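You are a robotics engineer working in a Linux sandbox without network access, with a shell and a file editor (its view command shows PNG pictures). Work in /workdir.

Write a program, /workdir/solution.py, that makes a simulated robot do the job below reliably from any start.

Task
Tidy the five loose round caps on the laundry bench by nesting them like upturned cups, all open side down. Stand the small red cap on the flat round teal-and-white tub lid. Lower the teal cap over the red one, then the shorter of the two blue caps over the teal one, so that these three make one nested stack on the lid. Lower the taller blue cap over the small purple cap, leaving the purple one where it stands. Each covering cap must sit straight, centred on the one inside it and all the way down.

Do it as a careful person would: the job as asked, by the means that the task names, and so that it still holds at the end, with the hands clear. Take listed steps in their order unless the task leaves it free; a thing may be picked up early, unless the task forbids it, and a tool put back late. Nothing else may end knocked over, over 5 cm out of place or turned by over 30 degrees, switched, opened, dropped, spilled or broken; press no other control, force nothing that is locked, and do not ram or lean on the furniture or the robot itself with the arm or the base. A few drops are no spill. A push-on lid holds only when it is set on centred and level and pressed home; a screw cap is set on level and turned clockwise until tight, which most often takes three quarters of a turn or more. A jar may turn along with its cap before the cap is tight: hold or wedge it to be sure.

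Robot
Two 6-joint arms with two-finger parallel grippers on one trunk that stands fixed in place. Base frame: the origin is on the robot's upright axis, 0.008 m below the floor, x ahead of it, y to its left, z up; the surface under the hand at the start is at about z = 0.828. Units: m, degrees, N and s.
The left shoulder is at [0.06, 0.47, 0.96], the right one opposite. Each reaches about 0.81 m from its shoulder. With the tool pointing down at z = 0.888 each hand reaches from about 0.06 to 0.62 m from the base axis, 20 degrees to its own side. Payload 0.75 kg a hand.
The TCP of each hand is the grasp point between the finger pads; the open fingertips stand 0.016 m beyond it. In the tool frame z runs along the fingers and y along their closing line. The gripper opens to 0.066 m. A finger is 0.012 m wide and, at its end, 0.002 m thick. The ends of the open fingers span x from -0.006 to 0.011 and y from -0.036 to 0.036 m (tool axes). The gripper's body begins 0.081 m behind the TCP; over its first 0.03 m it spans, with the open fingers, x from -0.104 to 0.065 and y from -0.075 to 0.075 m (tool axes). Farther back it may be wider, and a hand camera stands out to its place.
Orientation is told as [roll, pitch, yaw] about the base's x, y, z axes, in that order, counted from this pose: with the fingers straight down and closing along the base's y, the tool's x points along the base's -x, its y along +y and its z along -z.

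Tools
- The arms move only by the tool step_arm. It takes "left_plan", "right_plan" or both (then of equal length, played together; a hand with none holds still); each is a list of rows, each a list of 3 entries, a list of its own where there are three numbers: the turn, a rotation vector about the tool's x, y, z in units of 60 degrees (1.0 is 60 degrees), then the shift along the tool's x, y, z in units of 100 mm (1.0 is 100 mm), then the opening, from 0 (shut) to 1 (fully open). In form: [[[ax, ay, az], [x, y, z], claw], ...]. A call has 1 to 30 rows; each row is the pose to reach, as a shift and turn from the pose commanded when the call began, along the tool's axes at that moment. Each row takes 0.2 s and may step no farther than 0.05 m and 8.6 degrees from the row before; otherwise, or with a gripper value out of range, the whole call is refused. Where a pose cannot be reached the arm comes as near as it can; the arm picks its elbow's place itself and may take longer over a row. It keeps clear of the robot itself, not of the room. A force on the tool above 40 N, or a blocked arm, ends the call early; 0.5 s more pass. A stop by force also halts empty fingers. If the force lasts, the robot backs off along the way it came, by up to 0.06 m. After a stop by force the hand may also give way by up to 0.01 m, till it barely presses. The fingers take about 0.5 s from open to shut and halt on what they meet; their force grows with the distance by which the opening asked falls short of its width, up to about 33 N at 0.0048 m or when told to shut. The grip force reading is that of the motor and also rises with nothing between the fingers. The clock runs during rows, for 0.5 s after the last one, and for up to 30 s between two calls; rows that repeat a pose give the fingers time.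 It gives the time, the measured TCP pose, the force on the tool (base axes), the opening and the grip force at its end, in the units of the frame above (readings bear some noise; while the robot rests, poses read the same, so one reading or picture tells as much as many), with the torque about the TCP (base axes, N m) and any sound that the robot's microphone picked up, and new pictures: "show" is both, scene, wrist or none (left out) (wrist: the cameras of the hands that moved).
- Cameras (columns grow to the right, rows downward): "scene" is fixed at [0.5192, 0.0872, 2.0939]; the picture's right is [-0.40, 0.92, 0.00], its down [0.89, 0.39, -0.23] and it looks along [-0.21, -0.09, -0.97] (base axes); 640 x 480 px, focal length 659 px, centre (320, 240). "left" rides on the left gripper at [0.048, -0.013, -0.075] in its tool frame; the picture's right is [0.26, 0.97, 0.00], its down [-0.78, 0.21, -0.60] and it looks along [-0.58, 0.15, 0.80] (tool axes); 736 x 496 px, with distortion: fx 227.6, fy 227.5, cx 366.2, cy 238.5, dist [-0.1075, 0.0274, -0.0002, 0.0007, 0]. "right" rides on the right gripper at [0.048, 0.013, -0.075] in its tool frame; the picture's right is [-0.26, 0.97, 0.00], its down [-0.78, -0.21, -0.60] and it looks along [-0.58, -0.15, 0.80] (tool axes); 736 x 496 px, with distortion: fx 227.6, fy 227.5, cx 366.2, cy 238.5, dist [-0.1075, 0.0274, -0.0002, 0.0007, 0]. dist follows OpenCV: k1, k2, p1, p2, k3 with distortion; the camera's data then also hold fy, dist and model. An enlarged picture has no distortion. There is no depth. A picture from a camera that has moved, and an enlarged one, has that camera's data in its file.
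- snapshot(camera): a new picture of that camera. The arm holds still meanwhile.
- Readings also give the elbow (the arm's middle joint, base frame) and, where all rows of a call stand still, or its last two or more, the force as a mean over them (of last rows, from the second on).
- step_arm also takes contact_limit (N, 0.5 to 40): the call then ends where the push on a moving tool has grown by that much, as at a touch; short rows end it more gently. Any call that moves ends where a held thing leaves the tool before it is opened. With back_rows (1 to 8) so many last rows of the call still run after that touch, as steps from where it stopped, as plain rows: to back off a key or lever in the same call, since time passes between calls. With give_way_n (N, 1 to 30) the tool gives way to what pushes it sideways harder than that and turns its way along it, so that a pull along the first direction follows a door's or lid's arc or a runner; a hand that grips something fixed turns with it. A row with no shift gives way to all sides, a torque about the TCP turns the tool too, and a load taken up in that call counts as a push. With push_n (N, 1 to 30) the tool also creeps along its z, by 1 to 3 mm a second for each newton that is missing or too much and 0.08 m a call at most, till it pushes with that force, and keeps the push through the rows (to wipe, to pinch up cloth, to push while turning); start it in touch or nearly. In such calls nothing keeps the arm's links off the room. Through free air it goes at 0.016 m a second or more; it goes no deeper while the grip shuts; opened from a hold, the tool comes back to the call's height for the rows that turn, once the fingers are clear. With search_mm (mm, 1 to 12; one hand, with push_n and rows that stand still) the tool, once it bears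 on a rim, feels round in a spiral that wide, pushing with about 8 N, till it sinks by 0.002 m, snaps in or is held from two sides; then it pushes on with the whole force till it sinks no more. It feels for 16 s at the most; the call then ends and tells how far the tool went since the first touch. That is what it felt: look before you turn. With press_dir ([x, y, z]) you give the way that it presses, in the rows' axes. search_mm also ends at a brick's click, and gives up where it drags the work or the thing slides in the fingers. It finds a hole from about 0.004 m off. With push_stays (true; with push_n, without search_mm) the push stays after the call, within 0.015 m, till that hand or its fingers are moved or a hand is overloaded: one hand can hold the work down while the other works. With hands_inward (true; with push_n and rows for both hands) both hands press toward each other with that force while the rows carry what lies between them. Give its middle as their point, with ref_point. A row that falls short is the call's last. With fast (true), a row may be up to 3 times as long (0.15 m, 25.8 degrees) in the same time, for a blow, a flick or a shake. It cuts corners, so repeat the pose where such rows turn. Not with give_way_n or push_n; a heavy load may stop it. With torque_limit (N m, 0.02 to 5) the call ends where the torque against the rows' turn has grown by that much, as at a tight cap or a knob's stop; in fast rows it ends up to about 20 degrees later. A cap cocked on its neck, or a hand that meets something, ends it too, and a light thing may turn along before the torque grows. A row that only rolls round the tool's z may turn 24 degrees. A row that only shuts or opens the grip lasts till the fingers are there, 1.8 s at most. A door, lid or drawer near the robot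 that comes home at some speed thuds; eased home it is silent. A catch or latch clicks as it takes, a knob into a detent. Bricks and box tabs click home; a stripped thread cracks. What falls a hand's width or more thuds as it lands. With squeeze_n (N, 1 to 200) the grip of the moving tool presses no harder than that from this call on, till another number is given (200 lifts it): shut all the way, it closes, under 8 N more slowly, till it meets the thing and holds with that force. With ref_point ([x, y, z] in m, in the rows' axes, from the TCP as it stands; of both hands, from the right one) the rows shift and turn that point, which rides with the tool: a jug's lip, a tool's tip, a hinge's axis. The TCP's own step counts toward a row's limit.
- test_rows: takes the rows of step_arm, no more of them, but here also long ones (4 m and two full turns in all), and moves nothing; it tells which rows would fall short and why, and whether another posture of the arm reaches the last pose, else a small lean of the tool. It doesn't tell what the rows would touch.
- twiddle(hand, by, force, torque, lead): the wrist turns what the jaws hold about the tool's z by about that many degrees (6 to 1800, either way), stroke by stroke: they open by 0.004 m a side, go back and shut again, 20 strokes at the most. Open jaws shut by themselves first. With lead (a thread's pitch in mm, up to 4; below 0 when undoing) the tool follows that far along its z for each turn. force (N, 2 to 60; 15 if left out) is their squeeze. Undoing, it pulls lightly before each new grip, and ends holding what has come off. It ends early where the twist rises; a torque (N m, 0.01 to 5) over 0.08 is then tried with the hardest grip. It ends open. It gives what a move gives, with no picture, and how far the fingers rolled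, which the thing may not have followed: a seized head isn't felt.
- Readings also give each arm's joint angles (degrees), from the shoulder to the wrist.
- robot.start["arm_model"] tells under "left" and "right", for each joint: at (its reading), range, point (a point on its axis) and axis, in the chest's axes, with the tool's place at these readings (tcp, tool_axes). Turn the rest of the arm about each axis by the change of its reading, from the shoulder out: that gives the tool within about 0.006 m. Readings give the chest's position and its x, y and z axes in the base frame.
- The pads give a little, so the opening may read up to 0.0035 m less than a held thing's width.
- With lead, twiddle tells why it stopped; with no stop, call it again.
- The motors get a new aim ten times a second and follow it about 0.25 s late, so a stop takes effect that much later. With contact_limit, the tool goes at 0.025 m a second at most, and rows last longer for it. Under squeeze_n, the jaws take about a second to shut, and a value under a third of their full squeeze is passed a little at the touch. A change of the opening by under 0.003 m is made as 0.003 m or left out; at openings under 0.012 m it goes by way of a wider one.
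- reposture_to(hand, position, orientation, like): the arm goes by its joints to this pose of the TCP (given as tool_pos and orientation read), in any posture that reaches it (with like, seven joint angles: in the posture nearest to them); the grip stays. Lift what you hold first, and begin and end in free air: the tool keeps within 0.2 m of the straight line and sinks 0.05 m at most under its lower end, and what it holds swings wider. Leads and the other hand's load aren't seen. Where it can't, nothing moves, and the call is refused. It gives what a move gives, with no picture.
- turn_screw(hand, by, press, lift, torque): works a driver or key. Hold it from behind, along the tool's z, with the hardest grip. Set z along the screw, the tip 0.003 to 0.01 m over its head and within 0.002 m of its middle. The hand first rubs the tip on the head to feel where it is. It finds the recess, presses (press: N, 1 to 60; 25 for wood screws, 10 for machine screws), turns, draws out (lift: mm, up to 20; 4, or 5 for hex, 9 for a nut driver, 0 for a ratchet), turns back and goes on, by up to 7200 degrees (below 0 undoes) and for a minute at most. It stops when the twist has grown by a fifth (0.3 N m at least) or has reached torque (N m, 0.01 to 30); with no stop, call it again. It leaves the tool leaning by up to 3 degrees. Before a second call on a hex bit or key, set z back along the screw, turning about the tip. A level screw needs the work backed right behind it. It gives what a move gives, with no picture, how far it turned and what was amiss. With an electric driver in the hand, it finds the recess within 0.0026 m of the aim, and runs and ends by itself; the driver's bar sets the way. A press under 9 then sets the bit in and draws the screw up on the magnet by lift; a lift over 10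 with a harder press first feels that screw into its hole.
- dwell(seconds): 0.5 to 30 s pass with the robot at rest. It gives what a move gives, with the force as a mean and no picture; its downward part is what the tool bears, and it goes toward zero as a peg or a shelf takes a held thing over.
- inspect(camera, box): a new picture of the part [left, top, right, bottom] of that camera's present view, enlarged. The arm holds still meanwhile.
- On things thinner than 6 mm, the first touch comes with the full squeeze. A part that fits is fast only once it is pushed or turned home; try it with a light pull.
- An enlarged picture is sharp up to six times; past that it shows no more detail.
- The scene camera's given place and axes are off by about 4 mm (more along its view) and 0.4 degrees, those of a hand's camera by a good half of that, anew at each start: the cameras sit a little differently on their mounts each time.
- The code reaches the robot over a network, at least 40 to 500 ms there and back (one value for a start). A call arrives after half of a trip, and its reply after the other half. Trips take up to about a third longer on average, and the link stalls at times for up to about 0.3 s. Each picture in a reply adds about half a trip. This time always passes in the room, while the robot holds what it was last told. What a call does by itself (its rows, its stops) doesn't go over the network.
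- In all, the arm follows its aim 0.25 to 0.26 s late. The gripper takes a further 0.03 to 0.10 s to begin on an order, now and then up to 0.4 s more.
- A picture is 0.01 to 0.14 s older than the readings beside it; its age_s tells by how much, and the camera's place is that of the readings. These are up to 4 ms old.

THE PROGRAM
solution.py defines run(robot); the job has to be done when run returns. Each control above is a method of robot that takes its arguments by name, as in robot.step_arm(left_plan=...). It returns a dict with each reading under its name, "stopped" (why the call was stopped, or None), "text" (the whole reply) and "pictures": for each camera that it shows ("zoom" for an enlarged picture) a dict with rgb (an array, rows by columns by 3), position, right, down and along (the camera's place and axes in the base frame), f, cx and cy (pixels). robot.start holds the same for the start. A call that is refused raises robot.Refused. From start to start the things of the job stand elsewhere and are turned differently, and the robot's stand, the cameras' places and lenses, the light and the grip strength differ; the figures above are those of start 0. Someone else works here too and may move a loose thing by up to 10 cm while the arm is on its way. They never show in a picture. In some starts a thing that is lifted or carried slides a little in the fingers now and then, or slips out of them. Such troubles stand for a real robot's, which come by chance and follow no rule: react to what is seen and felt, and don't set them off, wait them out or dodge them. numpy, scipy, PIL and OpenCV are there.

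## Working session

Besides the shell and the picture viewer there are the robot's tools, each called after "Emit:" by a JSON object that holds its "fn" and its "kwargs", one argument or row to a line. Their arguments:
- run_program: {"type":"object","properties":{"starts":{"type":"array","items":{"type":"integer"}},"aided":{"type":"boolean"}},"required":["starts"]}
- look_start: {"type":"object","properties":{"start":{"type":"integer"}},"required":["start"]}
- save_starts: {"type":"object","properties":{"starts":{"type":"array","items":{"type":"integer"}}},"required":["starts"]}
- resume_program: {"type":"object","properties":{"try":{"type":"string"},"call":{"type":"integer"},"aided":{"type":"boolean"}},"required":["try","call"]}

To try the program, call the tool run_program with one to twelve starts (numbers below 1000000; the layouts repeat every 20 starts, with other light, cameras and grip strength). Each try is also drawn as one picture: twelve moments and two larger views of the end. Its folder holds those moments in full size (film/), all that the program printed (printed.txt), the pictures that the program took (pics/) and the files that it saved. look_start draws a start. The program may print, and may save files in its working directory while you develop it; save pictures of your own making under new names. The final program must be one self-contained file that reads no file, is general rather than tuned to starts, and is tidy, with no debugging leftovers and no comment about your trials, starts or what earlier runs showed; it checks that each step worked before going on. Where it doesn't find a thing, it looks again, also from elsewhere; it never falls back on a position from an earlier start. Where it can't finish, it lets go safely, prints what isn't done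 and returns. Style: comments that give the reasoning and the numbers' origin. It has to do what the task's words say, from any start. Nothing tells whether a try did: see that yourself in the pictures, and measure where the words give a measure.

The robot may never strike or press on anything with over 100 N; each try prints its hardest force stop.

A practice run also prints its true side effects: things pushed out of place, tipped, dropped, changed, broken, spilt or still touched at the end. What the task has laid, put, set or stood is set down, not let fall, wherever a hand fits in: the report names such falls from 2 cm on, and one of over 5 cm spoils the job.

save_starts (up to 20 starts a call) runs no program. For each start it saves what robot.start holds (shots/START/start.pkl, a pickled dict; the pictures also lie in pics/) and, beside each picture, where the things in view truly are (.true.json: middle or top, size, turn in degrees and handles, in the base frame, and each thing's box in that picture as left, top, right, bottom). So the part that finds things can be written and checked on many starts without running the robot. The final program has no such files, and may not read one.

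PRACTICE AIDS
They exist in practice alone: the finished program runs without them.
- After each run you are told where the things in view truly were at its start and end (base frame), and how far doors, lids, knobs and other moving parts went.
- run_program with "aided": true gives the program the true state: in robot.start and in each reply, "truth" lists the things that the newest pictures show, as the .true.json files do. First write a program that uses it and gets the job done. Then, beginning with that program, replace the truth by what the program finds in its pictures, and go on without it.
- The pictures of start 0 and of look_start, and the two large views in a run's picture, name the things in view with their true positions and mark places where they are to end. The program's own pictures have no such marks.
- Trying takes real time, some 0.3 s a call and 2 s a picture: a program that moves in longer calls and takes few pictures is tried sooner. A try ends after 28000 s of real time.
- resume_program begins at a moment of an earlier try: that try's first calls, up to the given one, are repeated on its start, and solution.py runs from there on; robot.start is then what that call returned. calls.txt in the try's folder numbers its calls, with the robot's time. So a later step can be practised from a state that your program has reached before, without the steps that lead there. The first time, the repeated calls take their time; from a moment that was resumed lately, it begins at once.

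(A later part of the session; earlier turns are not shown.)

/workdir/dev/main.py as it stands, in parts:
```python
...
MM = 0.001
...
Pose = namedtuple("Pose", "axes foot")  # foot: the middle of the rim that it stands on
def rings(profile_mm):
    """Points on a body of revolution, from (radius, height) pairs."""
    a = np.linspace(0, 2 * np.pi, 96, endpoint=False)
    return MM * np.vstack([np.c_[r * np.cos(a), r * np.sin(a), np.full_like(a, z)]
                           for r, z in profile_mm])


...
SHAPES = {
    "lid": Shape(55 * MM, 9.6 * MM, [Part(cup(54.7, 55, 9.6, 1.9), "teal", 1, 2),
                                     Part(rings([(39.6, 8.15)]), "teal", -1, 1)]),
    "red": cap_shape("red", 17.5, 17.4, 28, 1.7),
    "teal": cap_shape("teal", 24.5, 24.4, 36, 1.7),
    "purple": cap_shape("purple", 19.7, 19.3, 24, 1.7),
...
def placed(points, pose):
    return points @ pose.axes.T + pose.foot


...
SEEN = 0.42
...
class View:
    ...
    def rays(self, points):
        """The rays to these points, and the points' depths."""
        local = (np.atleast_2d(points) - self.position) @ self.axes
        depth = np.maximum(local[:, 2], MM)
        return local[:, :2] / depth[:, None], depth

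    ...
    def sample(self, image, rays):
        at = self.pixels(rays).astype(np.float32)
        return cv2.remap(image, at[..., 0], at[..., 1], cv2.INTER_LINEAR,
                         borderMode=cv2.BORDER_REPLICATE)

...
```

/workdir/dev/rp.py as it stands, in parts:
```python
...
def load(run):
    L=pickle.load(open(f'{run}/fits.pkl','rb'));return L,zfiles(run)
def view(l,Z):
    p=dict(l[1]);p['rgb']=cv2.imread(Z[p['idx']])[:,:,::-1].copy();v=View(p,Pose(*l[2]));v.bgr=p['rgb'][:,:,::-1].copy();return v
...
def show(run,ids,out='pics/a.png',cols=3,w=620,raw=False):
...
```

Emit:
{"fn": "run_program", "kwargs": {
  "starts": [0,1,2,3,4,5,6,7],
  "aided": true
}}

```text
start 0: the program ran to its end; ended at 487 s after 338 calls; force stops 0; side effects: none; picture: runs/013_start0/film.png
truly, at the start (base frame, m): lid middle [0.357, 0.13, 0.842], turned -96.0 degrees; lid middle [0.444, 0.009, 0.833], turned -96.0 degrees; lid middle [0.464, 0.178, 0.846], turned -96.0 degrees; lid middle [0.455, -0.163, 0.848], turned -96.0 degrees; lid middle [0.339, -0.21, 0.854], turned -96.0 degrees; lid middle [0.333, -0.089, 0.84], turned -96.0 degrees; rack light button middle [0.542, -0.399, 0.844], slid to -0.0 (shut 0.0, open 0.002); rack down button middle [0.567, -0.4, 0.844], slid to -0.0 (shut 0.0, open 0.002); rack stop button middle [0.592, -0.401, 0.844], slid to -0.0 (shut 0.0, open 0.002); drying rack remote middle [0.583, -0.409, 0.836], turned -92.0 degrees; rack up button middle [0.617, -0.402, 0.844], slid to -0.0 (shut 0.0, open 0.002)
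truly, at the end (base frame, m): lid middle [0.444, 0.01, 0.852], turned -97.0 degrees; lid middle [0.444, 0.009, 0.833], turned -96.0 degrees; lid middle [0.445, 0.011, 0.856], turned -109.0 degrees; lid middle [0.444, 0.01, 0.858], turned -80.0 degrees; lid middle [0.334, -0.088, 0.854], turned -89.0 degrees; lid middle [0.333, -0.089, 0.84], turned -96.0 degrees; sponge middle [0.502, -0.586, 0.845]; rack light button middle [0.542, -0.399, 0.844], slid to -0.0 (shut 0.0, open 0.002); fan swing button middle [0.559, -0.482, 0.844], slid to -0.0 (shut 0.0, open 0.002); rack down button middle [0.567, -0.4, 0.844], slid to -0.0 (shut 0.0, open 0.002); fan remote middle [0.573, -0.493, 0.836], turned -101.0 degrees; fan speed button middle [0.584, -0.487, 0.844], slid to -0.0 (shut 0.0, open 0.002); drying rack remote middle [0.583, -0.409, 0.836], turned -92.0 degrees; rack stop button middle [0.592, -0.401, 0.844], slid to -0.0 (shut 0.0, open 0.002); fan remote power button middle [0.608, -0.492, 0.844], slid to -0.0 (shut 0.0, open 0.002); rack up button middle [0.617, -0.402, 0.844], slid to -0.0 (shut 0.0, open 0.002)
truly, parts that move: rack light button slides from 0 (shut) to 2 (open) mm: -0 at the start, -0 to -0 on the way, -0 at the end; rack down button slides from 0 (shut) to 2 (open) mm: -0 at the start, -0 to -0 on the way, -0 at the end; rack stop button slides from 0 (shut) to 2 (open) mm: -0 at the start, -0 to -0 on the way, -0 at the end; rack up button slides from 0 (shut) to 2 (open) mm: -0 at the start, -0 to -0 on the way, -0 at the end; fan swing button slides from 0 (shut) to 2 (open) mm: -0 at the start, -0 to -0 on the way, -0 at the end; fan speed button slides from 0 (shut) to 2 (open) mm: -0 at the start, -0 to -0 on the way, -0 at the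 end; fan remote power button slides from 0 (shut) to 2 (open) mm: -0 at the start, -0 to -0 on the way, -0 at the end
STAGED ('blind', 'red', 1)
Looking again: the lid one is not where it was
['off [0.7, 1.8, 1.0, 1.2]'] plans 5 zooms 105 cpu 23 F (28, 235, 58.5)

start 1: the program ran to its end; ended at 432 s after 228 calls; force stops 0; side effects: none; picture: runs/013_start1/film.png
truly, at the start (base frame, m): lid middle [0.303, 0.154, 0.836], turned -86.0 degrees; lid middle [0.411, 0.051, 0.827], turned -86.0 degrees; lid middle [0.399, 0.221, 0.84], turned -86.0 degrees; lid middle [0.453, -0.116, 0.842], turned -86.0 degrees; lid middle [0.347, -0.184, 0.848], turned -86.0 degrees; lid middle [0.319, -0.065, 0.834], turned -86.0 degrees
truly, at the end (base frame, m): lid middle [0.41, 0.049, 0.846], turned -100.0 degrees; lid middle [0.412, 0.049, 0.827], turned -86.0 degrees; lid middle [0.41, 0.046, 0.85], turned -101.0 degrees; lid middle [0.408, 0.045, 0.852], turned -72.0 degrees; lid middle [0.318, -0.064, 0.848], turned -71.0 degrees; lid middle [0.319, -0.065, 0.834], turned -86.0 degrees; plastic hanger middle [0.603, 0.481, 0.825], turned -86.0 degrees; sponge middle [0.577, -0.523, 0.839]; fan swing button middle [0.614, -0.411, 0.838], slid to -0.0 (shut 0.0, open 0.002); fan remote middle [0.63, -0.419, 0.83], turned -91.0 degrees; fan speed button middle [0.639, -0.411, 0.838], slid to -0.0 (shut 0.0, open 0.002); drying rack remote middle [0.624, -0.334, 0.83], turned -82.0 degrees; clothes peg middle [0.692, -0.528, 0.827], turned -11.0 degrees; peg jaw middle [0.698, -0.522, 0.827], turned to -0.0 degrees (shut 0.0, open 16.0)
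truly, parts that move: fan swing button slides from 0 (shut) to 2 (open) mm: -0 at the start, -0 to -0 on the way, -0 at the end; fan speed button slides from 0 (shut) to 2 (open) mm: -0 at the start, -0 to -0 on the way, -0 at the end; fan remote power button slides from 0 (shut) to 2 (open) mm: -0 at the start, -0 to -0 on the way, -0 at the end; peg jaw turns from 0 (shut) to 16 (open) degrees: -0 at the start, -0 to -0 on the way, -0 at the end; rack light button slides from 0 (shut) to 2 (open) mm: -0 at the start, -0 to -0 on the way, -0 at the end; rack down button slides from 0 (shut) to 2 (open) mm: -0 at the start, -0 to -0 on the way, -0 at the end; rack stop button slides from 0 (shut) to 2 (open) mm: -0 at the start, -0 to -0 on the way, -0 at the end; rack up button slides from 0 (shut) to 2 (open) mm: -0 at the start, -0 to -0 on the way, -0 at the end
STAGED ('blind', 'lid', 2)
['off [5.0, 0.8, 1.8, 1.9]'] plans 4 zooms 83 cpu 18 F (30, 19, 51.4)

start 2: the program ran to its end; ended at 494 s after 320 calls; force stops 0; side effects: none; picture: runs/013_start2/film.png
truly, at the start (base frame, m): lid middle [0.372, 0.197, 0.833], turned -92.0 degrees; lid middle [0.469, 0.085, 0.824], turned -92.0 degrees; lid middle [0.474, 0.255, 0.837], turned -92.0 degrees; lid middle [0.494, -0.086, 0.839], turned -92.0 degrees; lid middle [0.383, -0.143, 0.845], turned -92.0 degrees; lid middle [0.366, -0.023, 0.831], turned -92.0 degrees; plastic hanger middle [0.703, 0.493, 0.822], turned -92.0 degrees; rack stop button middle [0.652, -0.312, 0.834], slid to -0.0 (shut 0.0, open 0.002); drying rack remote middle [0.643, -0.32, 0.826], turned -88.0 degrees
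truly, at the end (base frame, m): lid middle [0.47, 0.084, 0.842], turned -94.0 degrees; lid middle [0.469, 0.085, 0.824], turned -92.0 degrees; lid middle [0.47, 0.084, 0.846], turned -107.0 degrees; lid middle [0.47, 0.085, 0.848], turned -103.0 degrees; lid middle [0.366, -0.023, 0.845], turned -96.0 degrees; lid middle [0.366, -0.023, 0.831], turned -92.0 degrees; sponge middle [0.578, -0.504, 0.835]; fan swing button middle [0.626, -0.396, 0.834], slid to -0.0 (shut 0.0, open 0.002); rack light button middle [0.602, -0.314, 0.834], slid to -0.0 (shut 0.0, open 0.002); fan remote middle [0.641, -0.405, 0.826], turned -97.0 degrees; fan speed button middle [0.65, -0.398, 0.834], slid to -0.0 (shut 0.0, open 0.002); plastic hanger middle [0.703, 0.493, 0.822], turned -92.0 degrees; rack down button middle [0.627, -0.313, 0.834], slid to -0.0 (shut 0.0, open 0.002); drying rack remote middle [0.643, -0.32, 0.826], turned -88.0 degrees; rack stop button middle [0.652, -0.312, 0.834], slid to -0.0 (shut 0.0, open 0.002); clothes peg middle [0.691, -0.52, 0.824], turned -17.0 degrees
truly, parts that move: rack stop button slides from 0 (shut) to 2 (open) mm: -0 at the start, -0 to -0 on the way, -0 at the end; peg jaw turns from 0 (shut) to 16 (open) degrees: -0 at the start, -0 to -0 on the way, -0 at the end; fan swing button slides from 0 (shut) to 2 (open) mm: -0 at the start, -0 to -0 on the way, -0 at the end; rack light button slides from 0 (shut) to 2 (open) mm: -0 at the start, -0 to -0 on the way, -0 at the end; fan speed button slides from 0 (shut) to 2 (open) mm: -0 at the start, -0 to -0 on the way, -0 at the end; rack down button slides from 0 (shut) to 2 (open) mm: -0 at the start, -0 to -0 on the way, -0 at the end; fan remote power button slides from 0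 (shut) to 2 (open) mm: -0 at the start, -0 to -0 on the way, -0 at the end; rack up button slides from 0 (shut) to 2 (open) mm: -0 at the start, -0 to -0 on the way, -0 at the end
STAGED ('blind', 'purple', 4)
['off [1.0, 0.2, 0.3, 0.5]'] plans 6 zooms 121 cpu 29 F (34, 147, 51.5)

start 3: the program ran to its end; ended at 499 s after 294 calls; force stops 0; side effects: none; picture: runs/013_start3/film.png
truly, at the start (base frame, m): lid middle [0.308, 0.188, 0.825], turned -93.0 degrees; lid middle [0.402, 0.073, 0.816], turned -93.0 degrees; lid middle [0.41, 0.243, 0.829], turned -93.0 degrees; lid middle [0.425, -0.098, 0.831], turned -93.0 degrees; lid middle [0.312, -0.153, 0.837], turned -93.0 degrees; lid middle [0.298, -0.032, 0.823], turned -93.0 degrees; rack light button middle [0.528, -0.328, 0.827], slid to -0.0 (shut 0.0, open 0.002)
truly, at the end (base frame, m): lid middle [0.403, 0.073, 0.835], turned -92.0 degrees; lid middle [0.403, 0.073, 0.816], turned -93.0 degrees; lid middle [0.403, 0.074, 0.839], turned -105.0 degrees; lid middle [0.404, 0.073, 0.841], turned -72.0 degrees; lid middle [0.299, -0.032, 0.837], turned -86.0 degrees; lid middle [0.298, -0.032, 0.823], turned -93.0 degrees; sponge middle [0.501, -0.517, 0.828]; fan swing button middle [0.55, -0.41, 0.827], slid to -0.0 (shut 0.0, open 0.002); rack light button middle [0.528, -0.328, 0.827], slid to -0.0 (shut 0.0, open 0.002); fan remote middle [0.565, -0.42, 0.819], turned -98.0 degrees; fan speed button middle [0.575, -0.413, 0.827], slid to -0.0 (shut 0.0, open 0.002); rack down button middle [0.553, -0.327, 0.827], slid to -0.0 (shut 0.0, open 0.002); fan remote power button middle [0.6, -0.416, 0.827], slid to -0.0 (shut 0.0, open 0.002); plastic hanger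 middle [0.644, 0.478, 0.814], turned -93.0 degrees; drying rack remote middle [0.569, -0.335, 0.819], turned -89.0 degrees; rack stop button middle [0.578, -0.327, 0.827], slid to -0.0 (shut 0.0, open 0.002)
truly, parts that move: rack light button slides from 0 (shut) to 2 (open) mm: -0 at the start, -0 to -0 on the way, -0 at the end; fan swing button slides from 0 (shut) to 2 (open) mm: -0 at the start, -0 to -0 on the way, -0 at the end; rack down button slides from 0 (shut) to 2 (open) mm: -0 at the start, -0 to -0 on the way, -0 at the end; rack stop button slides from 0 (shut) to 2 (open) mm: -0 at the start, -0 to -0 on the way, -0 at the end; rack up button slides from 0 (shut) to 2 (open) mm: -0 at the start, -0 to -0 on the way, -0 at the end; fan speed button slides from 0 (shut) to 2 (open) mm: -0 at the start, -0 to -0 on the way, -0 at the end; fan remote power button slides from 0 (shut) to 2 (open) mm: -0 at the start, -0 to -0 on the way, -0 at the end
STAGED ('blind', 'short blue', 3)
['off [0.1, 1.2, 1.1, 0.8]'] plans 4 zooms 98 cpu 23 F (34, 206, 52.4)

start 4: the program ran to its end; ended at 739 s after 421 calls; force stops 0; side effects: none; picture: runs/013_start4/film.png
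truly, at the start (base frame, m): lid middle [0.292, 0.179, 0.829], turned -89.0 degrees; lid middle [0.393, 0.07, 0.82], turned -89.0 degrees; lid middle [0.392, 0.24, 0.833], turned -89.0 degrees; lid middle [0.425, -0.1, 0.835], turned -89.0 degrees; lid middle [0.315, -0.161, 0.841], turned -89.0 degrees; lid middle [0.294, -0.041, 0.827], turned -89.0 degrees
truly, at the end (base frame, m): lid middle [0.337, 0.126, 0.833], turned -136.0 degrees; lid middle [0.393, 0.07, 0.82], turned -90.0 degrees; lid middle [0.392, 0.24, 0.833], turned -89.0 degrees; lid middle [0.425, -0.1, 0.835], turned -89.0 degrees; lid middle [0.315, -0.161, 0.841], turned -89.0 degrees; lid middle [0.294, -0.041, 0.827], turned -89.0 degrees; sponge middle [0.523, -0.514, 0.832]; plastic hanger middle [0.612, 0.487, 0.818], turned -89.0 degrees; fan swing button middle [0.567, -0.404, 0.831], slid to -0.0 (shut 0.0, open 0.002); fan remote middle [0.582, -0.414, 0.823], turned -94.0 degrees; fan speed button middle [0.592, -0.406, 0.831], slid to -0.0 (shut 0.0, open 0.002); fan remote power button middle [0.617, -0.408, 0.831], slid to -0.0 (shut 0.0, open 0.002); drying rack remote middle [0.582, -0.329, 0.823], turned -85.0 degrees; clothes peg middle [0.638, -0.526, 0.82], turned -14.0 degrees; peg jaw middle [0.644, -0.52, 0.82], turned to -0.0 degrees (shut 0.0, open 16.0)
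truly, parts that move: fan swing button slides from 0 (shut) to 2 (open) mm: -0 at the start, -0 to -0 on the way, -0 at the end; fan speed button slides from 0 (shut) to 2 (open) mm: -0 at the start, -0 to -0 on the way, -0 at the end; fan remote power button slides from 0 (shut) to 2 (open) mm: -0 at the start, -0 to -0 on the way, -0 at the end; peg jaw turns from 0 (shut) to 16 (open) degrees: -0 at the start, -0 to -0 on the way, -0 at the end
STAGED ('drop', 'red', 2, 0.3)
Looking again: the red cap is not seen between the fingers
Looking again: the red cap leans out of this hand's reach
Looking again: the red cap leans out of this hand's reach
Looking again: the red cap leans out of this hand's reach
Looking again: the red cap leans out of this hand's reach
Looking again: the red cap leans out of this hand's reach
Looking again: the red cap leans out of this hand's reach
Looking again: the red cap leans out of this hand's reach
Looking again: the red cap leans out of this hand's reach
Looking again: the red cap leans out of this hand's reach
Looking again: the red cap leans out of this hand's reach
Looking again: the red cap leans out of this hand's reach
Looking again: the red cap leans out of this hand's reach
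Looking again: the red cap leans out of this hand's reach
Looking again: the red cap leans out of this hand's reach
Looking again: the red cap leans out of this hand's reach
Looking again: the red cap leans out of this hand's reach
Looking again: the red cap leans out of this hand's reach
Looking again: the red cap leans out of this hand's reach
Not done: the red cap is not seated on the lid one.
Not done: the teal cap is not seated on the red one.
Not done: the short blue cap is not seated on the teal one.
Not done: the tall blue cap is not seated on the purple one.
['off [80.6, 124.0, 341.9, 122.1]'] plans 19 zooms 186 cpu 63 F (26, 362, 54.4)

start 5: the program ran to its end; ended at 366 s after 221 calls; force stops 0; side effects: none; picture: runs/013_start5/film.png
truly, at the start (base frame, m): lid middle [0.324, 0.177, 0.838], turned -85.0 degrees; lid middle [0.432, 0.076, 0.829], turned -85.0 degrees; lid middle [0.418, 0.245, 0.842], turned -85.0 degrees; lid middle [0.476, -0.091, 0.844], turned -85.0 degrees; lid middle [0.372, -0.16, 0.85], turned -85.0 degrees; lid middle [0.342, -0.042, 0.836], turned -85.0 degrees
truly, at the end (base frame, m): lid middle [0.433, 0.076, 0.847], turned -84.0 degrees; lid middle [0.433, 0.076, 0.829], turned -85.0 degrees; lid middle [0.432, 0.075, 0.851], turned -100.0 degrees; lid middle [0.431, 0.074, 0.853], turned -71.0 degrees; lid middle [0.341, -0.041, 0.85], turned -72.0 degrees; lid middle [0.342, -0.042, 0.836], turned -85.0 degrees; plastic hanger middle [0.62, 0.508, 0.827], turned -85.0 degrees; sponge middle [0.605, -0.497, 0.84]; fan swing button middle [0.641, -0.384, 0.84], slid to -0.0 (shut 0.0, open 0.002); fan remote middle [0.657, -0.392, 0.831], turned -90.0 degrees; drying rack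 remote middle [0.65, -0.308, 0.831], turned -81.0 degrees
truly, parts that move: fan swing button slides from 0 (shut) to 2 (open) mm: -0 at the start, -0 to -0 on the way, -0 at the end; fan speed button slides from 0 (shut) to 2 (open) mm: -0 at the start, -0 to -0 on the way, -0 at the end; fan remote power button slides from 0 (shut) to 2 (open) mm: -0 at the start, -0 to -0 on the way, -0 at the end
STAGED ('drop', 'teal', 2, 1.0)
Looking again: the teal cap is not seen between the fingers
['off [0.1, 0.7, 2.0, 1.9]'] plans 4 zooms 79 cpu 21 F (34, 122, 49.7)

start 6: the program ran to its end; ended at 949 s after 541 calls; force stops 0; side effects: none; picture: runs/013_start6/film.png
truly, at the start (base frame, m): lid middle [0.354, 0.167, 0.836], turned -84.0 degrees; lid middle [0.464, 0.068, 0.827], turned -84.0 degrees; lid middle [0.447, 0.237, 0.84], turned -84.0 degrees; lid middle [0.511, -0.098, 0.842], turned -84.0 degrees; lid middle [0.408, -0.169, 0.848], turned -84.0 degrees; lid middle [0.376, -0.051, 0.834], turned -84.0 degrees; rack light button middle [0.647, -0.31, 0.838], slid to -0.0 (shut 0.0, open 0.002); rack down button middle [0.672, -0.306, 0.838], slid to -0.0 (shut 0.0, open 0.002)
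truly, at the end (base frame, m): lid middle [0.464, 0.067, 0.846], turned -83.0 degrees; lid middle [0.464, 0.068, 0.827], turned -84.0 degrees; lid middle [0.464, 0.066, 0.85], turned -94.0 degrees; lid middle [0.465, 0.067, 0.852], turned -91.0 degrees; lid middle [0.376, -0.051, 0.848], turned -72.0 degrees; lid middle [0.376, -0.051, 0.834], turned -84.0 degrees; plastic hanger middle [0.644, 0.503, 0.825], turned -84.0 degrees; sponge middle [0.648, -0.501, 0.839]; rack light button middle [0.647, -0.31, 0.838], slid to -0.0 (shut 0.0, open 0.002); rack down button middle [0.672, -0.306, 0.838], slid to -0.0 (shut 0.0, open 0.002); fan remote middle [0.697, -0.396, 0.83], turned -89.0 degrees
truly, parts that move: rack light button slides from 0 (shut) to 2 (open) mm: -0 at the start, -0 to -0 on the way, -0 at the end; rack down button slides from 0 (shut) to 2 (open) mm: -0 at the start, -0 to -0 on the way, -0 at the end; fan swing button slides from 0 (shut) to 2 (open) mm: -0 at the start, -0 to -0 on the way, -0 at the end; fan speed button slides from 0 (shut) to 2 (open) mm: -0 at the start, -0 to -0 on the way, -0 at the end; rack up button slides from 0 (shut) to 2 (open) mm: -0 at the start, -0 to -0 on the way, -0 at the end; rack stop button slides from 0 (shut) to 2 (open) mm: -0 at the start, -0 to -0 on the way, -0 at the end
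STAGED ('drop', 'short blue', 2, 0.9)
Looking again: the short blue cap is not seen between the fingers
Looking again: the teal cap is not where it was
['off [0.9, 0.7, 1.4, 0.1]'] plans 10 zooms 176 cpu 58 F (28, 393, 63.5)

start 7: the program ran to its end; ended at 3096 s after 2049 calls; force stops 0; side effects: stain tub/cap was pushed out of place; picture: runs/013_start7/film.png
truly, at the start (base frame, m): lid middle [0.334, 0.182, 0.837], turned -87.0 degrees; lid middle [0.44, 0.077, 0.828], turned -87.0 degrees; lid middle [0.431, 0.247, 0.841], turned -87.0 degrees; lid middle [0.478, -0.091, 0.843], turned -87.0 degrees; lid middle [0.372, -0.156, 0.849], turned -87.0 degrees; lid middle [0.346, -0.037, 0.835], turned -87.0 degrees; plastic hanger middle [0.641, 0.503, 0.826], turned -87.0 degrees
truly, at the end (base frame, m): 
truly, parts that move: rack light button slides from 0 (shut) to 2 (open) mm: -0 at the start, -0 to -0 on the way, -0 at the end; rack down button slides from 0 (shut) to 2 (open) mm: -0 at the start, -0 to -0 on the way, -0 at the end; fan swing button slides from 0 (shut) to 2 (open) mm: -0 at the start, -0 to -0 on the way, -0 at the end; fan speed button slides from 0 (shut) to 2 (open) mm: -0 at the start, -0 to -0 on the way, -0 at the end; fan remote power button slides from 0 (shut) to 2 (open) mm: -0 at the start, -0 to -0 on the way, -0 at the end; rack stop button slides from 0 (shut) to 2 (open) mm: -0 at the start, -0 to -0 on the way, -0 at the end; rack up button slides from 0 (shut) to 2 (open) mm: -0 at the start, -0 to -0 on the way, -0 at the end
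STAGED ('drop', 'teal', 2, 0.5)
Looking again: the teal cap is not seen between the fingers
Looking again: the teal cap does not go down
Looking again: the red one is not where it was
Looking again: the teal cap does not go down
Looking again: the teal cap does not go down
Looking again: the teal cap does not go down
Looking again: the teal cap does not go down
Looking again: the red one is not where it was
Looking again: the teal cap does not go down
Looking again: the red one is not where it was
Looking again: the teal cap does not go down
Looking again: the teal cap does not go down
Looking again: the red one is not where it was
Looking again: the red one is not where it was
Looking again: the left arm cannot reach [0.4 0.2 0.9]
Looking again: the teal cap does not go down
Looking again: the red one is not where it was
Looking again: the teal cap does not go down
Not done: the teal cap is not seated on the red one.
Not done: the short blue cap is not seated on the teal one.
Not done: the tall blue cap is not seated on the purple one.
['off [7.5, 167.7, 225.0, 122.1]'] plans 19 zooms 546 cpu 314 F (36, 488, 110.3)
```

```bash
cd /workdir; grep -v "  fit" runs/013_start7/dbg.txt | cut -c1-250 | sed -n '/PLAN teal/,$p' | head -48 | sed 's/array//g'; grep -v "  fit" runs/013_start4/dbg.txt | cut -c1-250 | sed -n '8,22p'
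```

```text
PLAN teal ('left', 24)
  watch c70 t95 teal shift [-1.9 -3.6  2.8] bend [-3.2  1.7  0.8] pinch [-0.9 -2.4 89.8] [431. 247. 841.] 0
  watch c73 t98 teal shift [-0.7 -3.4  2.5] bend [-2.9  0.9  0.8] pinch [-1.7 -1.2 64.3] [431. 247. 841.] 0
  watch c76 t102 teal shift [-0.7 -3.4  2.4] bend [-3.   0.9  0.8] pinch [ 0.7 -0.4 54.4] [431. 247. 841.] 0
  watch c79 t106 teal shift [-0.5 -2.5  2.7] bend [-3.   1.   0.8] pinch [ 0.  -1.4 35.7] [431. 247. 841.] 0
  watch c83 t111 teal shift [-0.6 -1.8  2.7] bend [-2.9  1.1  0.8] pinch [ 0.8 -1.  24.4] [431. 247. 841.] 0
  GRIP c84 (0.0,) 0.0483 [ 28.6  13.2 118.8   9.9  23.6  -9.5]
  TROUBLE c95 in watch_held the teal cap is not seen between the fingers
  TROUBLE c95 in watch_base the teal cap is not seen between the fingers
  TROUBLE c95 in lower the teal cap is not seen between the fingers
  GRIP c96 (1.0,) 0.0659 [44.2 28.9 80.9  4.9 48.9 -3.8]
SURVEY c107 li[442.1, 81.6, 822.7] pu[347.3, -32.8, 822.7] re[442.1, 82.1, 832.3] sh[480.6, -86.4, 822.7] ta[373.5, -152.0, 822.7] te[456.3, 216.8, 822.7] off [0.6, 135.4, 304.1, 122.1]
PLAN teal ('left', 20)
  watch c111 t156 teal shift [-6.  -3.8  4.7] bend [-2.4  5.1  0.5] pinch [ 4.6  2.5 87. ] [442. 125. 886.] 2
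  watch c114 t160 teal shift [ 0.2 -6.9  3.3] bend [-1.3  0.5  0.1] pinch [-6.   2.8 65.2] [442. 125. 886.] 2
  watch c116 t163 teal shift [-1.1 -7.1  2.8] bend [-1.3  0.5  0.1] pinch [ 1.1  1.  53.9] [442. 125. 886.] 2
  watch c118 t166 teal shift [-0.9 -6.   3.2] bend [-1.4  0.5  0.1] pinch [-0.1 -0.7 35.9] [442. 125. 886.] 2
  watch c120 t168 teal shift [-0.6 -5.3  3.3] bend [-1.5  0.5  0.2] pinch [-0.5 -1.2 23.4] [442. 125. 886.] 2
  GRIP c121 (0.0,) 0.049 [ 32.6  20.5 105.7   2.7  33.3  -2.5]
  watch c129 t182 red shift [-3.6 -5.   2.2] bend [-3.8  1.4  1.1] err [ 8.7 -2.7 39.2] hold [10.2 -0.5 27.3] [-19.2   3.7] op 49.0 [447.  74. 888.] 175 [440.  77. 846.] 0
  watch c131 t184 red shift [-2.8 -4.6  2.9] bend [-3.7  1.5  1. ] err [-0.6 -0.7 31.4] hold [ 9.8 -0.4 27.7] [-20.    4.6] op 49.0 [438.  77. 880.] 178 [440.  77. 846.] 0
  watch c133 t186 red shift [-2.8 -4.5  2.9] bend [-3.7  1.7  1. ] err [-0.4  0.2 31.9] hold [ 9.7 -0.4 27.7] [-20.    4.6] op 49.0 [438.  78. 881.] 177 [440.  77. 846.] 0
  watch c139 t196 red shift [-2.3 -4.6  2.4] bend [-3.6  1.7  1. ] err [-0.3 -0.  28.7] hold [ 9.8 -1.2 26.1] [-20.1   5.7] op 49.6 [439.  77. 878.] 180 [440.  77. 846.] 0
  watch c142 t200 red shift [-2.5 -4.6  2.7] bend [-3.6  1.7  1. ] err [ 0.4  0.3 33.6] hold [ 9.8 -1.2 25.9] [-20.8   6. ] op 49.6 [440.  77. 883.] 179 [440.  77. 846.] 0
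  watch c148 t209 red shift [-1.6 -6.3  2.3] bend [-3.6  1.7  1. ] err [-0.5  0.7 29. ] hold [ 9.9 -1.4 23.3] [-21.9   7.5] op 49.9 [441.  76. 878.] 180 [441.  75. 846.] 0
  watch c151 t213 red shift [-1.9 -6.   2.3] bend [-3.7  1.7  1. ] err [ 0.6 -0.4 32.8] hold [ 9.7 -1.4 23.7] [-21.    7.2] op 49.9 [441.  75. 882.] 178 [441.  75. 846.] 0
  watch c157 t223 red shift [-1.6 -6.1  1.9] bend [-3.7  1.6  1. ] err [ 2.4 -1.  28.9] hold [ 9.6 -1.5 22.8] [-22.2   8.6] op 49.9 [443.  74. 878.] 180 [441.  75. 846.] 0
  watch c159 t225 red shift [-2.2 -5.6  2.2] bend [-3.7  1.7  1. ] err [ 0.7 -0.4 32.1] hold [ 9.7 -1.6 22.7] [-22.5   8.6] op 49.9 [441.  74. 881.] 178 [441.  75. 846.] 0
  watch c165 t235 red shift [-1.4 -6.2  1.5] bend [-3.7  1.7  1. ] err [ 0.9 -0.9 30.2] hold [ 8.9 -0.4 21.2] [-20.8   4.6] op 49.3 [440.  73. 879.] 177 [441.  74. 846.] 0
  watch c167 t238 red shift [-1.7 -6.4  2.6] bend [-3.6  1.7  1. ] err [-0.4  0.1 29.4] hold [ 9.3 -0.9 21.5] [-23.7   6.5] op 49.3 [440.  75. 879.] 178 [441.  74. 846.] 0
  watch c173 t249 red shift [ 1.5 -9.2  2.3] bend [-3.6  1.8  1. ] err [-1.3  0.2 29.5] hold [ 9.6 -0.5 20.7] [-26.    6.8] op 49.3 [441.  71. 879.] 178 [443.  70. 847.] 2
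  watch c179 t257 red shift [ 2.1 -8.7  2.9] bend [-3.6  1.8  1. ] err [-0.4 -0.4 31.4] hold [ 9.6 -0.4 20.9] [-25.5   6.2] op 49.0 [442.  70. 881.] 177 [444.  70. 846.] 0
  watch c185 t267 red shift [  4.2 -10.2   2.5] bend [-3.6  1.8  1. ] err [-1.3 -0.6 29.3] hold [10.1 -0.8 20.7] [-26.3   5. ] op 49.0 [443.  69. 879.] 178 [445.  69. 846.] 0
  watch c187 t269 red shift [  4.3 -10.4   3.4] bend [-3.5  1.9  1. ] err [ 0.2  0.2 31.5] hold [10.  -0.8 21. ] [-25.9   4.6] op 49.0 [445.  70. 881.] 179 [445.  69. 846.] 0
  watch c193 t279 red shift [  6.3 -12.2   3. ] bend [-3.5  1.9  1. ] err [-0.2  0.6 28.8] hold [ 9.9 -0.7 20.8] [-26.4   4.4] op 49.0 [446.  68. 878.] 179 [447.  67. 846.] 0
  watch c198 t286 red shift [  6.  -12.5   3.7] bend [-3.5  1.9  1. ] err [ 0.1  0.4 30.9] hold [ 9.9 -0.6 21. ] [-26.2   4. ] op 49.0 [447.  67. 881.] 178 [447.  67. 846.] 0
  watch c204 t296 red shift [  8.5 -14.5   2.9] bend [-3.5  1.9  1. ] err [-0.3  0.  28.8] hold [ 9.8 -0.4 20.6] [-26.6   3.5] op 48.6 [448.  65. 878.] 179 [449.  64. 846.] 1
  watch c210 t305 red shift [  9.  -14.7   3.8] bend [-3.5  1.9  1. ] err [ 0.4  0.4 32.1] hold [ 9.6 -0.1 20.4] [-27.1   3.8] op 48.6 [449.  65. 882.] 179 [449.  64. 846.] 0
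  TROUBLE c210 in lower the teal cap does not go down
  GRIP c219 (1.0,) 0.0653 [ 32.7  21.  109.7   4.3  21.8  -4.6]
SURVEY c230 li[452.0, 69.5, 822.7] pu[347.3, -32.8, 822.7] re[451.7, 69.1, 832.3] sh[480.6, -86.4, 822.7] ta[373.5, -152.0, 822.7] te[459.5, 201.9, 822.7] off [0.6, 133.0, 289.0, 122.1]
PLAN teal ('left', 28)
  watch c234 t341 teal shift [-4.9 -2.6  6.2] bend [-2.3  4.8  0.2] pinch [ 12.7 -11.5  81.8] [458. 196. 841.] 180
  watch c237 t345 teal shift [ 1.7 -4.5  4.5] bend [-1.3  0.2 -0.2] pinch [-6.8  1.9 65.5] [458. 196. 841.] 180
  watch c240 t349 teal shift [ 0.1 -5.5  4.1] bend [-1.4  0.1 -0.2] pinch [ 1.5  1.9 53.9] [458. 196. 841.] 180
  watch c243 t353 teal shift [ 0.6 -3.7  4.4] bend [-1.4  0.1 -0.2] pinch [-1.  -1.1 34.9] [458. 196. 841.] 180
  watch c245 t355 teal shift [ 0.4 -3.   4.5] bend [-1.4  0.1 -0.2] pinch [-0.1 -0.  23. ] [458. 196. 841.] 180
  GRIP c246 (0.0,) 0.0486 [ 33.4  19.6 109.8   4.4  22.5  -4.7]
  watch c24 t31 red shift [ 9.2 -0.9 13.4] bend [-0.1 -0.3  0. ] pinch [ 0.9 -0.7 30.2] [292. 179. 829.] 0
  watch c26 t33 red shift [ 8.6 -0.7 13.7] bend [-0.1 -0.2  0. ] pinch [ 0.8 -0.4 18.9] [292. 179. 829.] 0
  GRIP c27 (0.0,) 0.0351 [ 51.9   9.7 125.5   0.2  29.3  -0.3]
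  TROUBLE c44 in watch_held the red cap is not seen between the fingers
  TROUBLE c44 in watch_base the red cap is not seen between the fingers
  TROUBLE c44 in lower the red cap is not seen between the fingers
  GRIP c45 (1.0,) 0.0658 [50.9 32.6 82.6 -0.9 51.4  0.7]
  SEEK c61 red True [327.5 125.4 807.8] [ 16.1 -23.5  49.7] [337. 126. 833.] 90
SURVEY c61 li[382.9, 66.7, 802.1] pu[283.4, -44.5, 802.1] re[327.5, 125.4, 807.8] sh[414.8, -103.4, 802.1] ta[304.6, -164.7, 802.1] te[381.6, 237.0, 802.1] off [80.7, 124.0, 342.0, 122.1]
PLAN red ('left', 28)
  watch c65 t102 red shift [ 8.6 -0.7 13.7] bend [-0.1 -0.2  0. ] pinch [ 43.4 -55.4 -16.4] ASKEW [-39.2  41.3   6.3] [337. 126. 833.] 90
  TROUBLE c65 in pick the red cap leans out of this hand's reach
  SEEK c81 red True [327.5 125.5 807.1] [ 16.9 -23.8  49.3] [337. 126. 833.] 90
SURVEY c81 li[382.9, 66.7, 802.1] pu[283.4, -44.5, 802.1] re[327.5, 125.5, 807.1] sh[414.8, -103.4, 802.1] ta[304.6, -164.7, 802.1] te[381.6, 237.0, 802.1] off [80.7, 123.9, 342.0, 122.1]
PLAN red ('left', 24)
```

```bash
cd /workdir; python - <<'E'
import sys;sys.path.insert(0,'dev')
from rp import *
L,Z=load('runs/013_start7')
ids=[i for i,l in enumerate(L) if l[3][0]=='teal' and l[6]=='survey']
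seen=set();S=[]
for i in ids:
    if L[i][1]['idx'] not in seen: seen.add(L[i][1]['idx']);S.append(i)
H=[];
for i,l in enumerate(L):
    if l[3][0]=='teal' and l[6]=='watch_cap' and l[1]['idx'] not in seen: seen.add(l[1]['idx']);H.append(i)
show('runs/013_start7',[S[0],S[2],S[3],H[1],H[6],H[8]],out='pics/a1.png',raw=True)
L,Z=load('runs/013_start4');seen=set();A=[]
for i,l in enumerate(L):
    if l[3][0]=='red' and l[6] in('survey','seek','watch_cap') and l[1]['idx'] not in seen: seen.add(l[1]['idx']);A.append((i,l[6]))
print(A[:12])
show('runs/013_start4',[a[0] for a in A[6:9]],out='pics/a2.png',raw=True)
cv2.imwrite('pics/a.png',np.vstack([cv2.imread('pics/a1.png'),cv2.imread('pics/a2.png')]))
import pickle
print(pickle.load(open('shots/0/start.pkl','rb'))['arm_model']['left'])
E
```

```text
[(1, 'survey'), (12, 'watch_cap'), (14, 'watch_cap'), (15, 'watch_cap'), (16, 'watch_cap'), (17, 'watch_cap'), (31, 'survey'), (47, 'seek'), (60, 'watch_cap'), (75, 'survey'), (93, 'seek'), (106, 'watch_cap')]
{'at': [50.92, 11.98, 0.0, 76.4, 0.05, 92.4, 50.88], 'range': [[-175.0, 175.0], [-104.0, 70.0], [0.0, 0.0], [2.0, 178.0], [-175.0, 175.0], [-105.0, 126.0], [-175.0, 175.0]], 'point': [[0.06, 0.47, -0.048], [0.06, 0.47, 0.0], [0.06, 0.47, 0.0], [0.136, 0.3764, 0.2811], [0.262, 0.2212, 0.2868], [0.325, 0.1436, 0.2896], [0.3241, 0.1447, 0.1849]], 'axis': [[0.0, 0.0, -1.0], [0.7763, 0.6304, 0.0], [0.0, 0.0, 0.0], [0.7763, 0.6304, 0.0], [-0.6301, 0.776, -0.0283], [0.7763, 0.6304, -0.0008], [0.0092, -0.01, 0.9999]], 'slides': [False, False, False, False, False, False, False], 'tcp': [0.3233, 0.1456, 0.0899], 'tool_axes': [[-1.0, 0.0, 0.0084], [0.0001, 1.0, 0.01], [-0.0084, 0.01, -0.9999]]}
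```

View /workdir/pics/a.png

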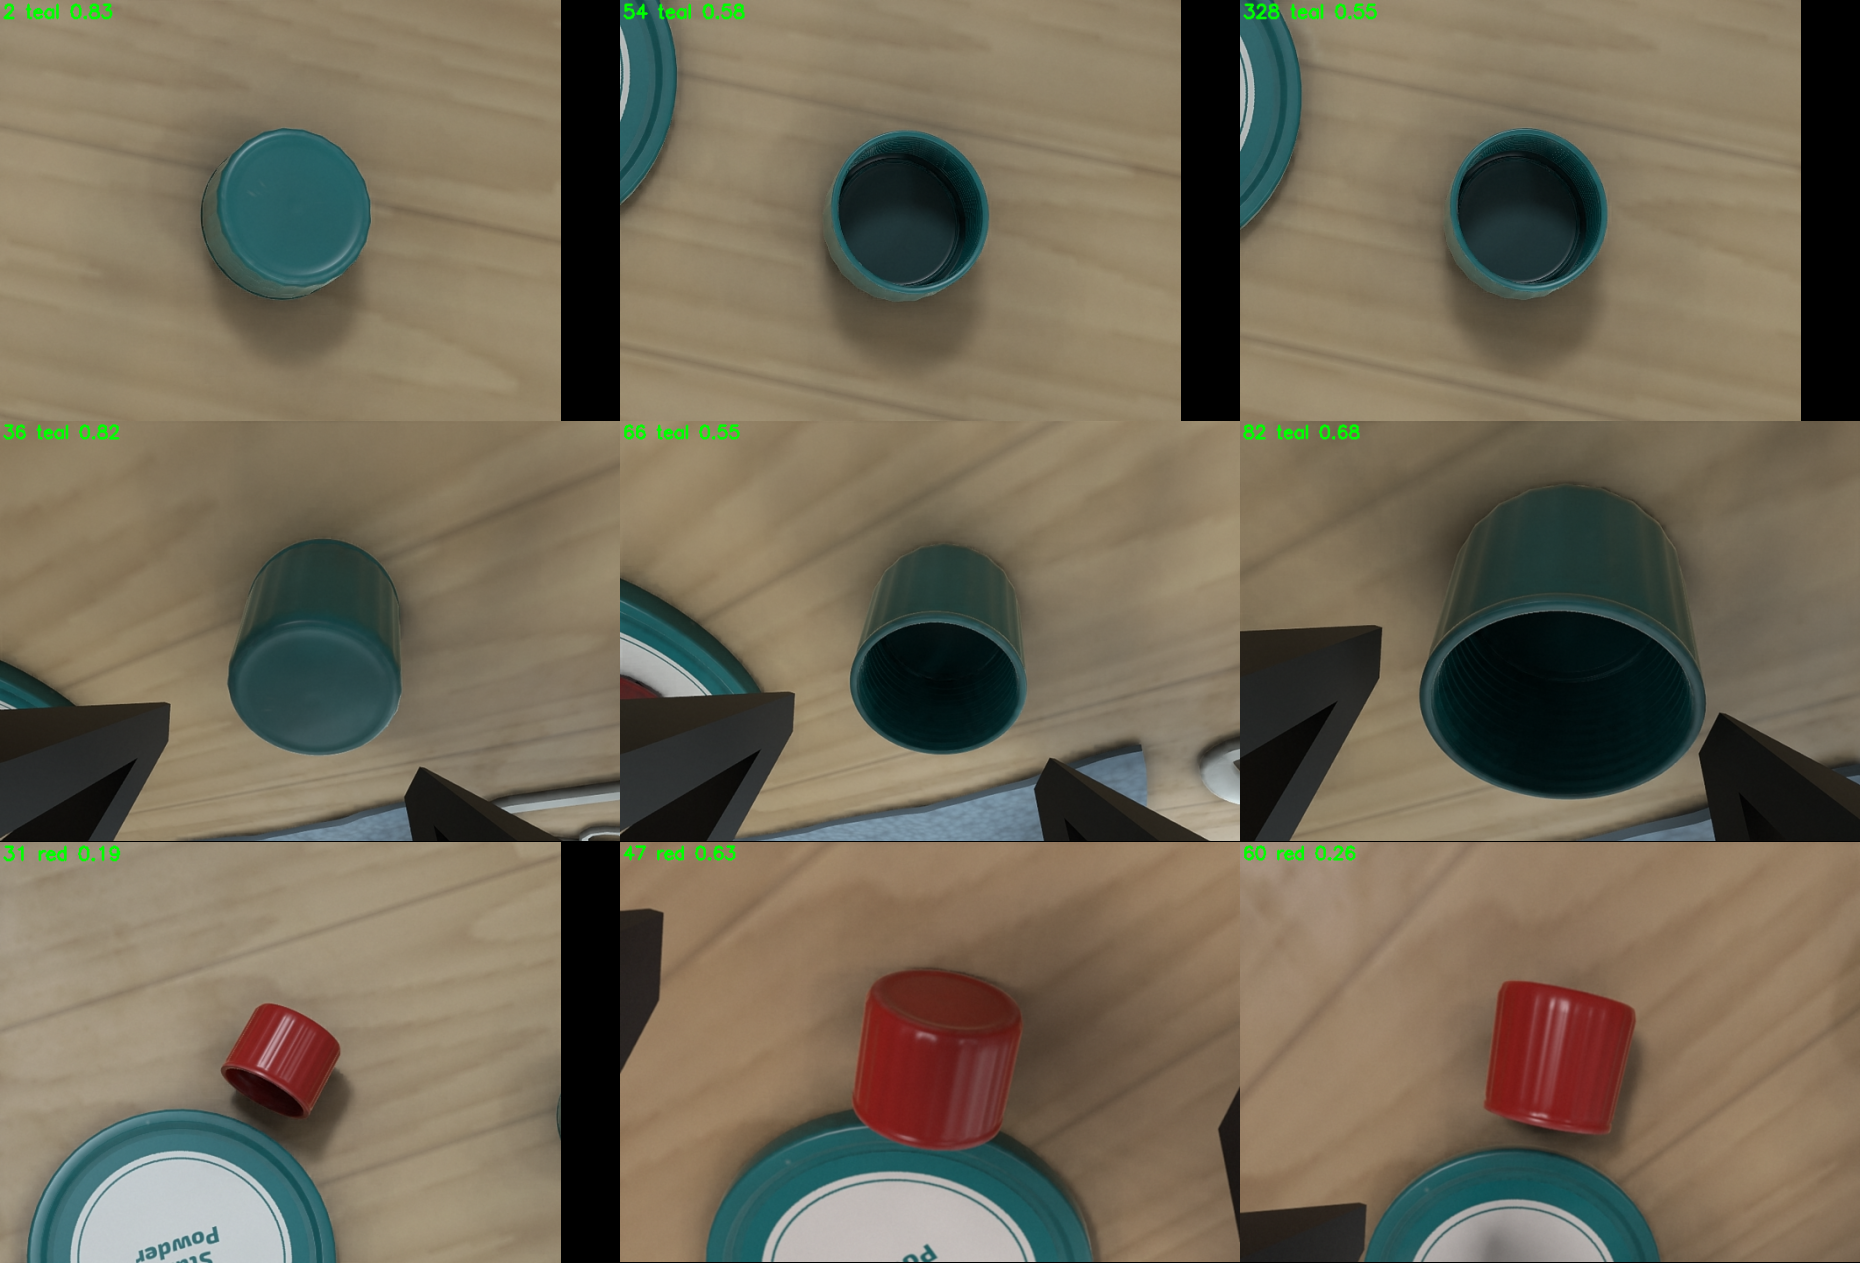

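```bash
cd /workdir; cat > dev/t_hollow.py <<'E'
import sys,collections;sys.path.insert(0,'dev')
from rp import *
D=collections.defaultdict(list)
for run in sum([sorted(glob.glob(f'runs/{p}*')) for p in sys.argv[1:]],[]):
    L,Z=load(run);B={}
    for i,l in enumerate(L):
        if l[6]=='survey' and l[3][0]!='lid' and l[4][-1]>SEEN and l[4][0][0][2,2]>.9 and l[4][-1]>B.get(l[1]['idx'],(0,))[0]: B[l[1]['idx']]=(l[4][-1],i)
    for _,i in list(B.values())[:45]:
        l=L[i];v=view(l,Z);n=l[3][0];sh=SHAPES[n];pose=Pose(*l[4][0])
        def lev(rs): return (v.sample(v.root,v.rays(placed(rings([(r/MM,sh.height/MM) for r in rs]),pose))[0][None])[0]**2).max(1)
        mid=lev(sh.radius*np.array([.2,.4,.6]));rim=lev([sh.radius-1*MM])
        D[n].append((np.median(mid)/np.median(rim),np.median(mid),run[5:],i,l[5].get(n,{}).get('tilt')))
for n,v in D.items():
    v.sort();print(n,len(v),np.percentile([x[0] for x in v],[0,5,50,95,100]))
    print('   ',[(round(float(x[0]),2),int(x[1]),*x[2:]) for x in v[:12]])
E
python dev/t_hollow.py 010 012 013_start7; grep -n -B12 -A2 "TROUBLE.*watch_base" runs/013_start0/dbg.txt | cut -c1-180 | head -40; grep SEEK runs/013_start[0-36]/dbg.txt;  grep -m2 SURVEY runs/013_start0/dbg.txt
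```

```text
red 64 [1.05 1.08 1.15 1.23 1.28]
    [(1.05, 186, '012_start26', 28, None), (1.07, 153, '012_start31', 43, None), (1.08, 167, '012_start25', 147, None), (1.08, 167, '012_start25', 127, None), (1.08, 167, '012_start25', 165, None), (1.08, 154, '012_start27', 1, None), (1.09, 135, '012_start30', 1, None), (1.09, 177, '010_start15', 1, 0), (1.1, 138, '010_start1', 1, 0), (1.1, 175, '010_start15', 29, 0), (1.1, 144, '010_start16', 29, 0), (1.1, 163, '012_start25', 91, None)]
teal 96 [0.38 0.4  1.05 1.14 1.21]
    [(0.38, 39, '013_start7', 55, 2), (0.39, 40, '013_start7', 791, 180), (0.39, 39, '013_start7', 545, 180), (0.39, 40, '013_start7', 1354, 180), (0.4, 40, '013_start7', 328, 180), (0.4, 41, '013_start7', 1069, 180), (0.4, 41, '013_start7', 1618, 180), (0.99, 91, '012_start30', 33, None), (1.0, 91, '012_start30', 2, None), (1.0, 112, '010_start14', 93, 0), (1.01, 103, '010_start18', 30, 0), (1.01, 133, '010_start15', 30, 0)]
purple 130 [1.11 1.13 1.23 1.56 1.67]
    [(1.11, 119, '010_start18', 74, 0), (1.11, 140, '010_start17', 3, 0), (1.11, 119, '010_start18', 31, 0), (1.11, 140, '010_start17', 117, 0), (1.11, 139, '010_start17', 31, 0), (1.12, 139, '010_start17', 70, 0), (1.13, 129, '010_start13', 31, 0), (1.13, 119, '010_start18', 3, 0), (1.13, 119, '010_start18', 121, 0), (1.13, 129, '010_start13', 3, 0), (1.14, 129, '010_start13', 70, 0), (1.14, 129, '010_start13', 113, 0)]
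short blue 152 [1.02 1.04 1.1  1.16 1.2 ]
    [(1.02, 141, '010_start13', 32, 0), (1.02, 141, '010_start13', 4, 0), (1.02, 141, '010_start13', 71, 0), (1.03, 160, '012_start25', 23, None), (1.03, 160, '012_start25', 81, None), (1.04, 160, '012_start25', 100, None), (1.04, 160, '012_start25', 6, None), (1.04, 160, '012_start25', 174, None), (1.04, 160, '012_start25', 155, None), (1.04, 160, '012_start25', 42, None), (1.04, 160, '012_start25', 136, None), (1.04, 160, '012_start25', 61, None)]
tall blue 149 [1.02 1.09 1.17 1.28 1.47]
    [(1.02, 146, '010_start13', 74, 0), (1.02, 146, '010_start13', 35, 0), (1.02, 146, '010_start13', 117, 0), (1.02, 146, '010_start13', 7, 0), (1.09, 128, '013_start7', 9, 0), (1.09, 124, '012_start28', 9, None), (1.09, 128, '013_start7', 801, 0), (1.09, 128, '013_start7', 34, 0), (1.09, 124, '012_start28', 77, None), (1.09, 128, '013_start7', 1364, 0), (1.09, 128, '013_start7', 62, 0), (1.09, 128, '013_start7', 555, 0)]
25-     fit 17 thing red z12 d [0.1 0.  0.5] tilt [-0.  0.] q 0.86 
26-  watch c30 t45 red shift [-6.4  6.3  6.9] bend [-1.7  2.1  1.2] pinch [-0.3  0.  46.9] [357. 130. 842.] 0
27-     fit 18 thing red z13 d [-0.3  0.1 -0.1] tilt [0. 0.] q 0.88 
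28-  watch c36 t55 red shift [-6.7  6.5  6.8] bend [-1.6  2.1  1.2] pinch [-0.7 -0.7 29.2] [357. 130. 842.] 0
29-     fit 19 thing red z14 d [ 0.2  0.3 -0. ] tilt [0.  0.1] q 0.90 
30-  watch c40 t60 red shift [-6.5  6.8  6.8] bend [-1.7  2.   1.2] pinch [ 0.6 -0.4 17.4] [357. 130. 842.] 0
31-  GRIP c41 (0.0,) 0.0345 [64.7 48.6 61.  -3.7 32.6  2.6]
32-     fit 20 held red z15 d [0.1 0.1 0.2] tilt [0.3 0.7] q 0.84 
33-     fit 21 held red z16 d [0.1 0.1 0.1] tilt [-0.2 -0.2] q 0.82 
34-     fit 22 held red z17 d [ 0.2  0.3 -0.3] tilt [0.7 0.3] q 0.81 
35-     fit 23 thing lid z17 d [-1.1  0.2  0. ] tilt [-1.5  1.7] q 0.12 
36-     fit 24 thing lid z17 d [-0.6 -4.4  0. ] tilt [ 0.3 -0.2] q 0.06 
37:  TROUBLE c58 in watch_base the lid one is not where it was
38-  TROUBLE c58 in lower the lid one is not where it was
39-     fit 25 held red z18 d [-0.3 -0.5  0.3] tilt [-0.2  0.2] q 0.86 
runs/013_start0/dbg.txt:  SEEK c18 red True [360.5 127.1 824.6] [ 0.   0.  57.3] [357. 130. 842.] 0
runs/013_start1/dbg.txt:  SEEK c12 lid True [415.2  50.4 820. ] [ 0.   0.  57.3] [411.  51. 827.] 0
runs/013_start1/dbg.txt:  SEEK c70 lid True [412.6  58.9 820. ] [ 0.   0.  57.3] [411.  51. 827.] 0
runs/013_start2/dbg.txt:  SEEK c18 purple True [371.  -26.2 813.1] [ 0.   0.  57.3] [366. -23. 831.] 0
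runs/013_start2/dbg.txt:  SEEK c66 purple True [366.7 -24.5 813.1] [ 0.   0.  57.3] [366. -23. 831.] 0
runs/013_start2/dbg.txt:  SEEK c123 purple True [366.2 -25.  813.1] [ 0.   0.  57.3] [366. -23. 831.] 0
runs/013_start2/dbg.txt:  SEEK c190 purple True [369.  -25.5 813.1] [ 0.   0.  57.3] [366. -23. 831.] 0
runs/013_start3/dbg.txt:  SEEK c18 short blue True [430.8 -90.6 811. ] [ 0.   0.  57.3] [425. -98. 831.] 0
runs/013_start3/dbg.txt:  SEEK c99 short blue True [ 437.9 -103.7  811. ] [ 0.   0.  57.3] [425. -98. 831.] 0
runs/013_start3/dbg.txt:  SEEK c176 short blue True [ 437.8 -104.7  811. ] [ 0.   0.  57.3] [425. -98. 831.] 0
runs/013_start6/dbg.txt:  SEEK c254 teal True [458.   50.  827.7] [ 0.   0.  57.3] [449.  53. 850.] 0
SURVEY c18 li[429.1, 16.8, 824.6] pu[317.4, -81.6, 824.6] re[360.5, 127.1, 824.6] sh[440.6, -155.6, 824.6] ta[324.0, -203.7, 824.6] te[448.7, 186.3, 824.6] off [129.9, 106.2, 342.0, 122.3]
SURVEY c75 li[429.1, 16.8, 824.6] pu[317.4, -81.7, 824.6] re[342.0, 138.0, 824.6] sh[440.6, -155.6, 824.6] ta[324.0, -203.7, 824.6] te[448.7, 186.3, 824.6] off [149.2, 117.0, 342.0, 122.3]
```

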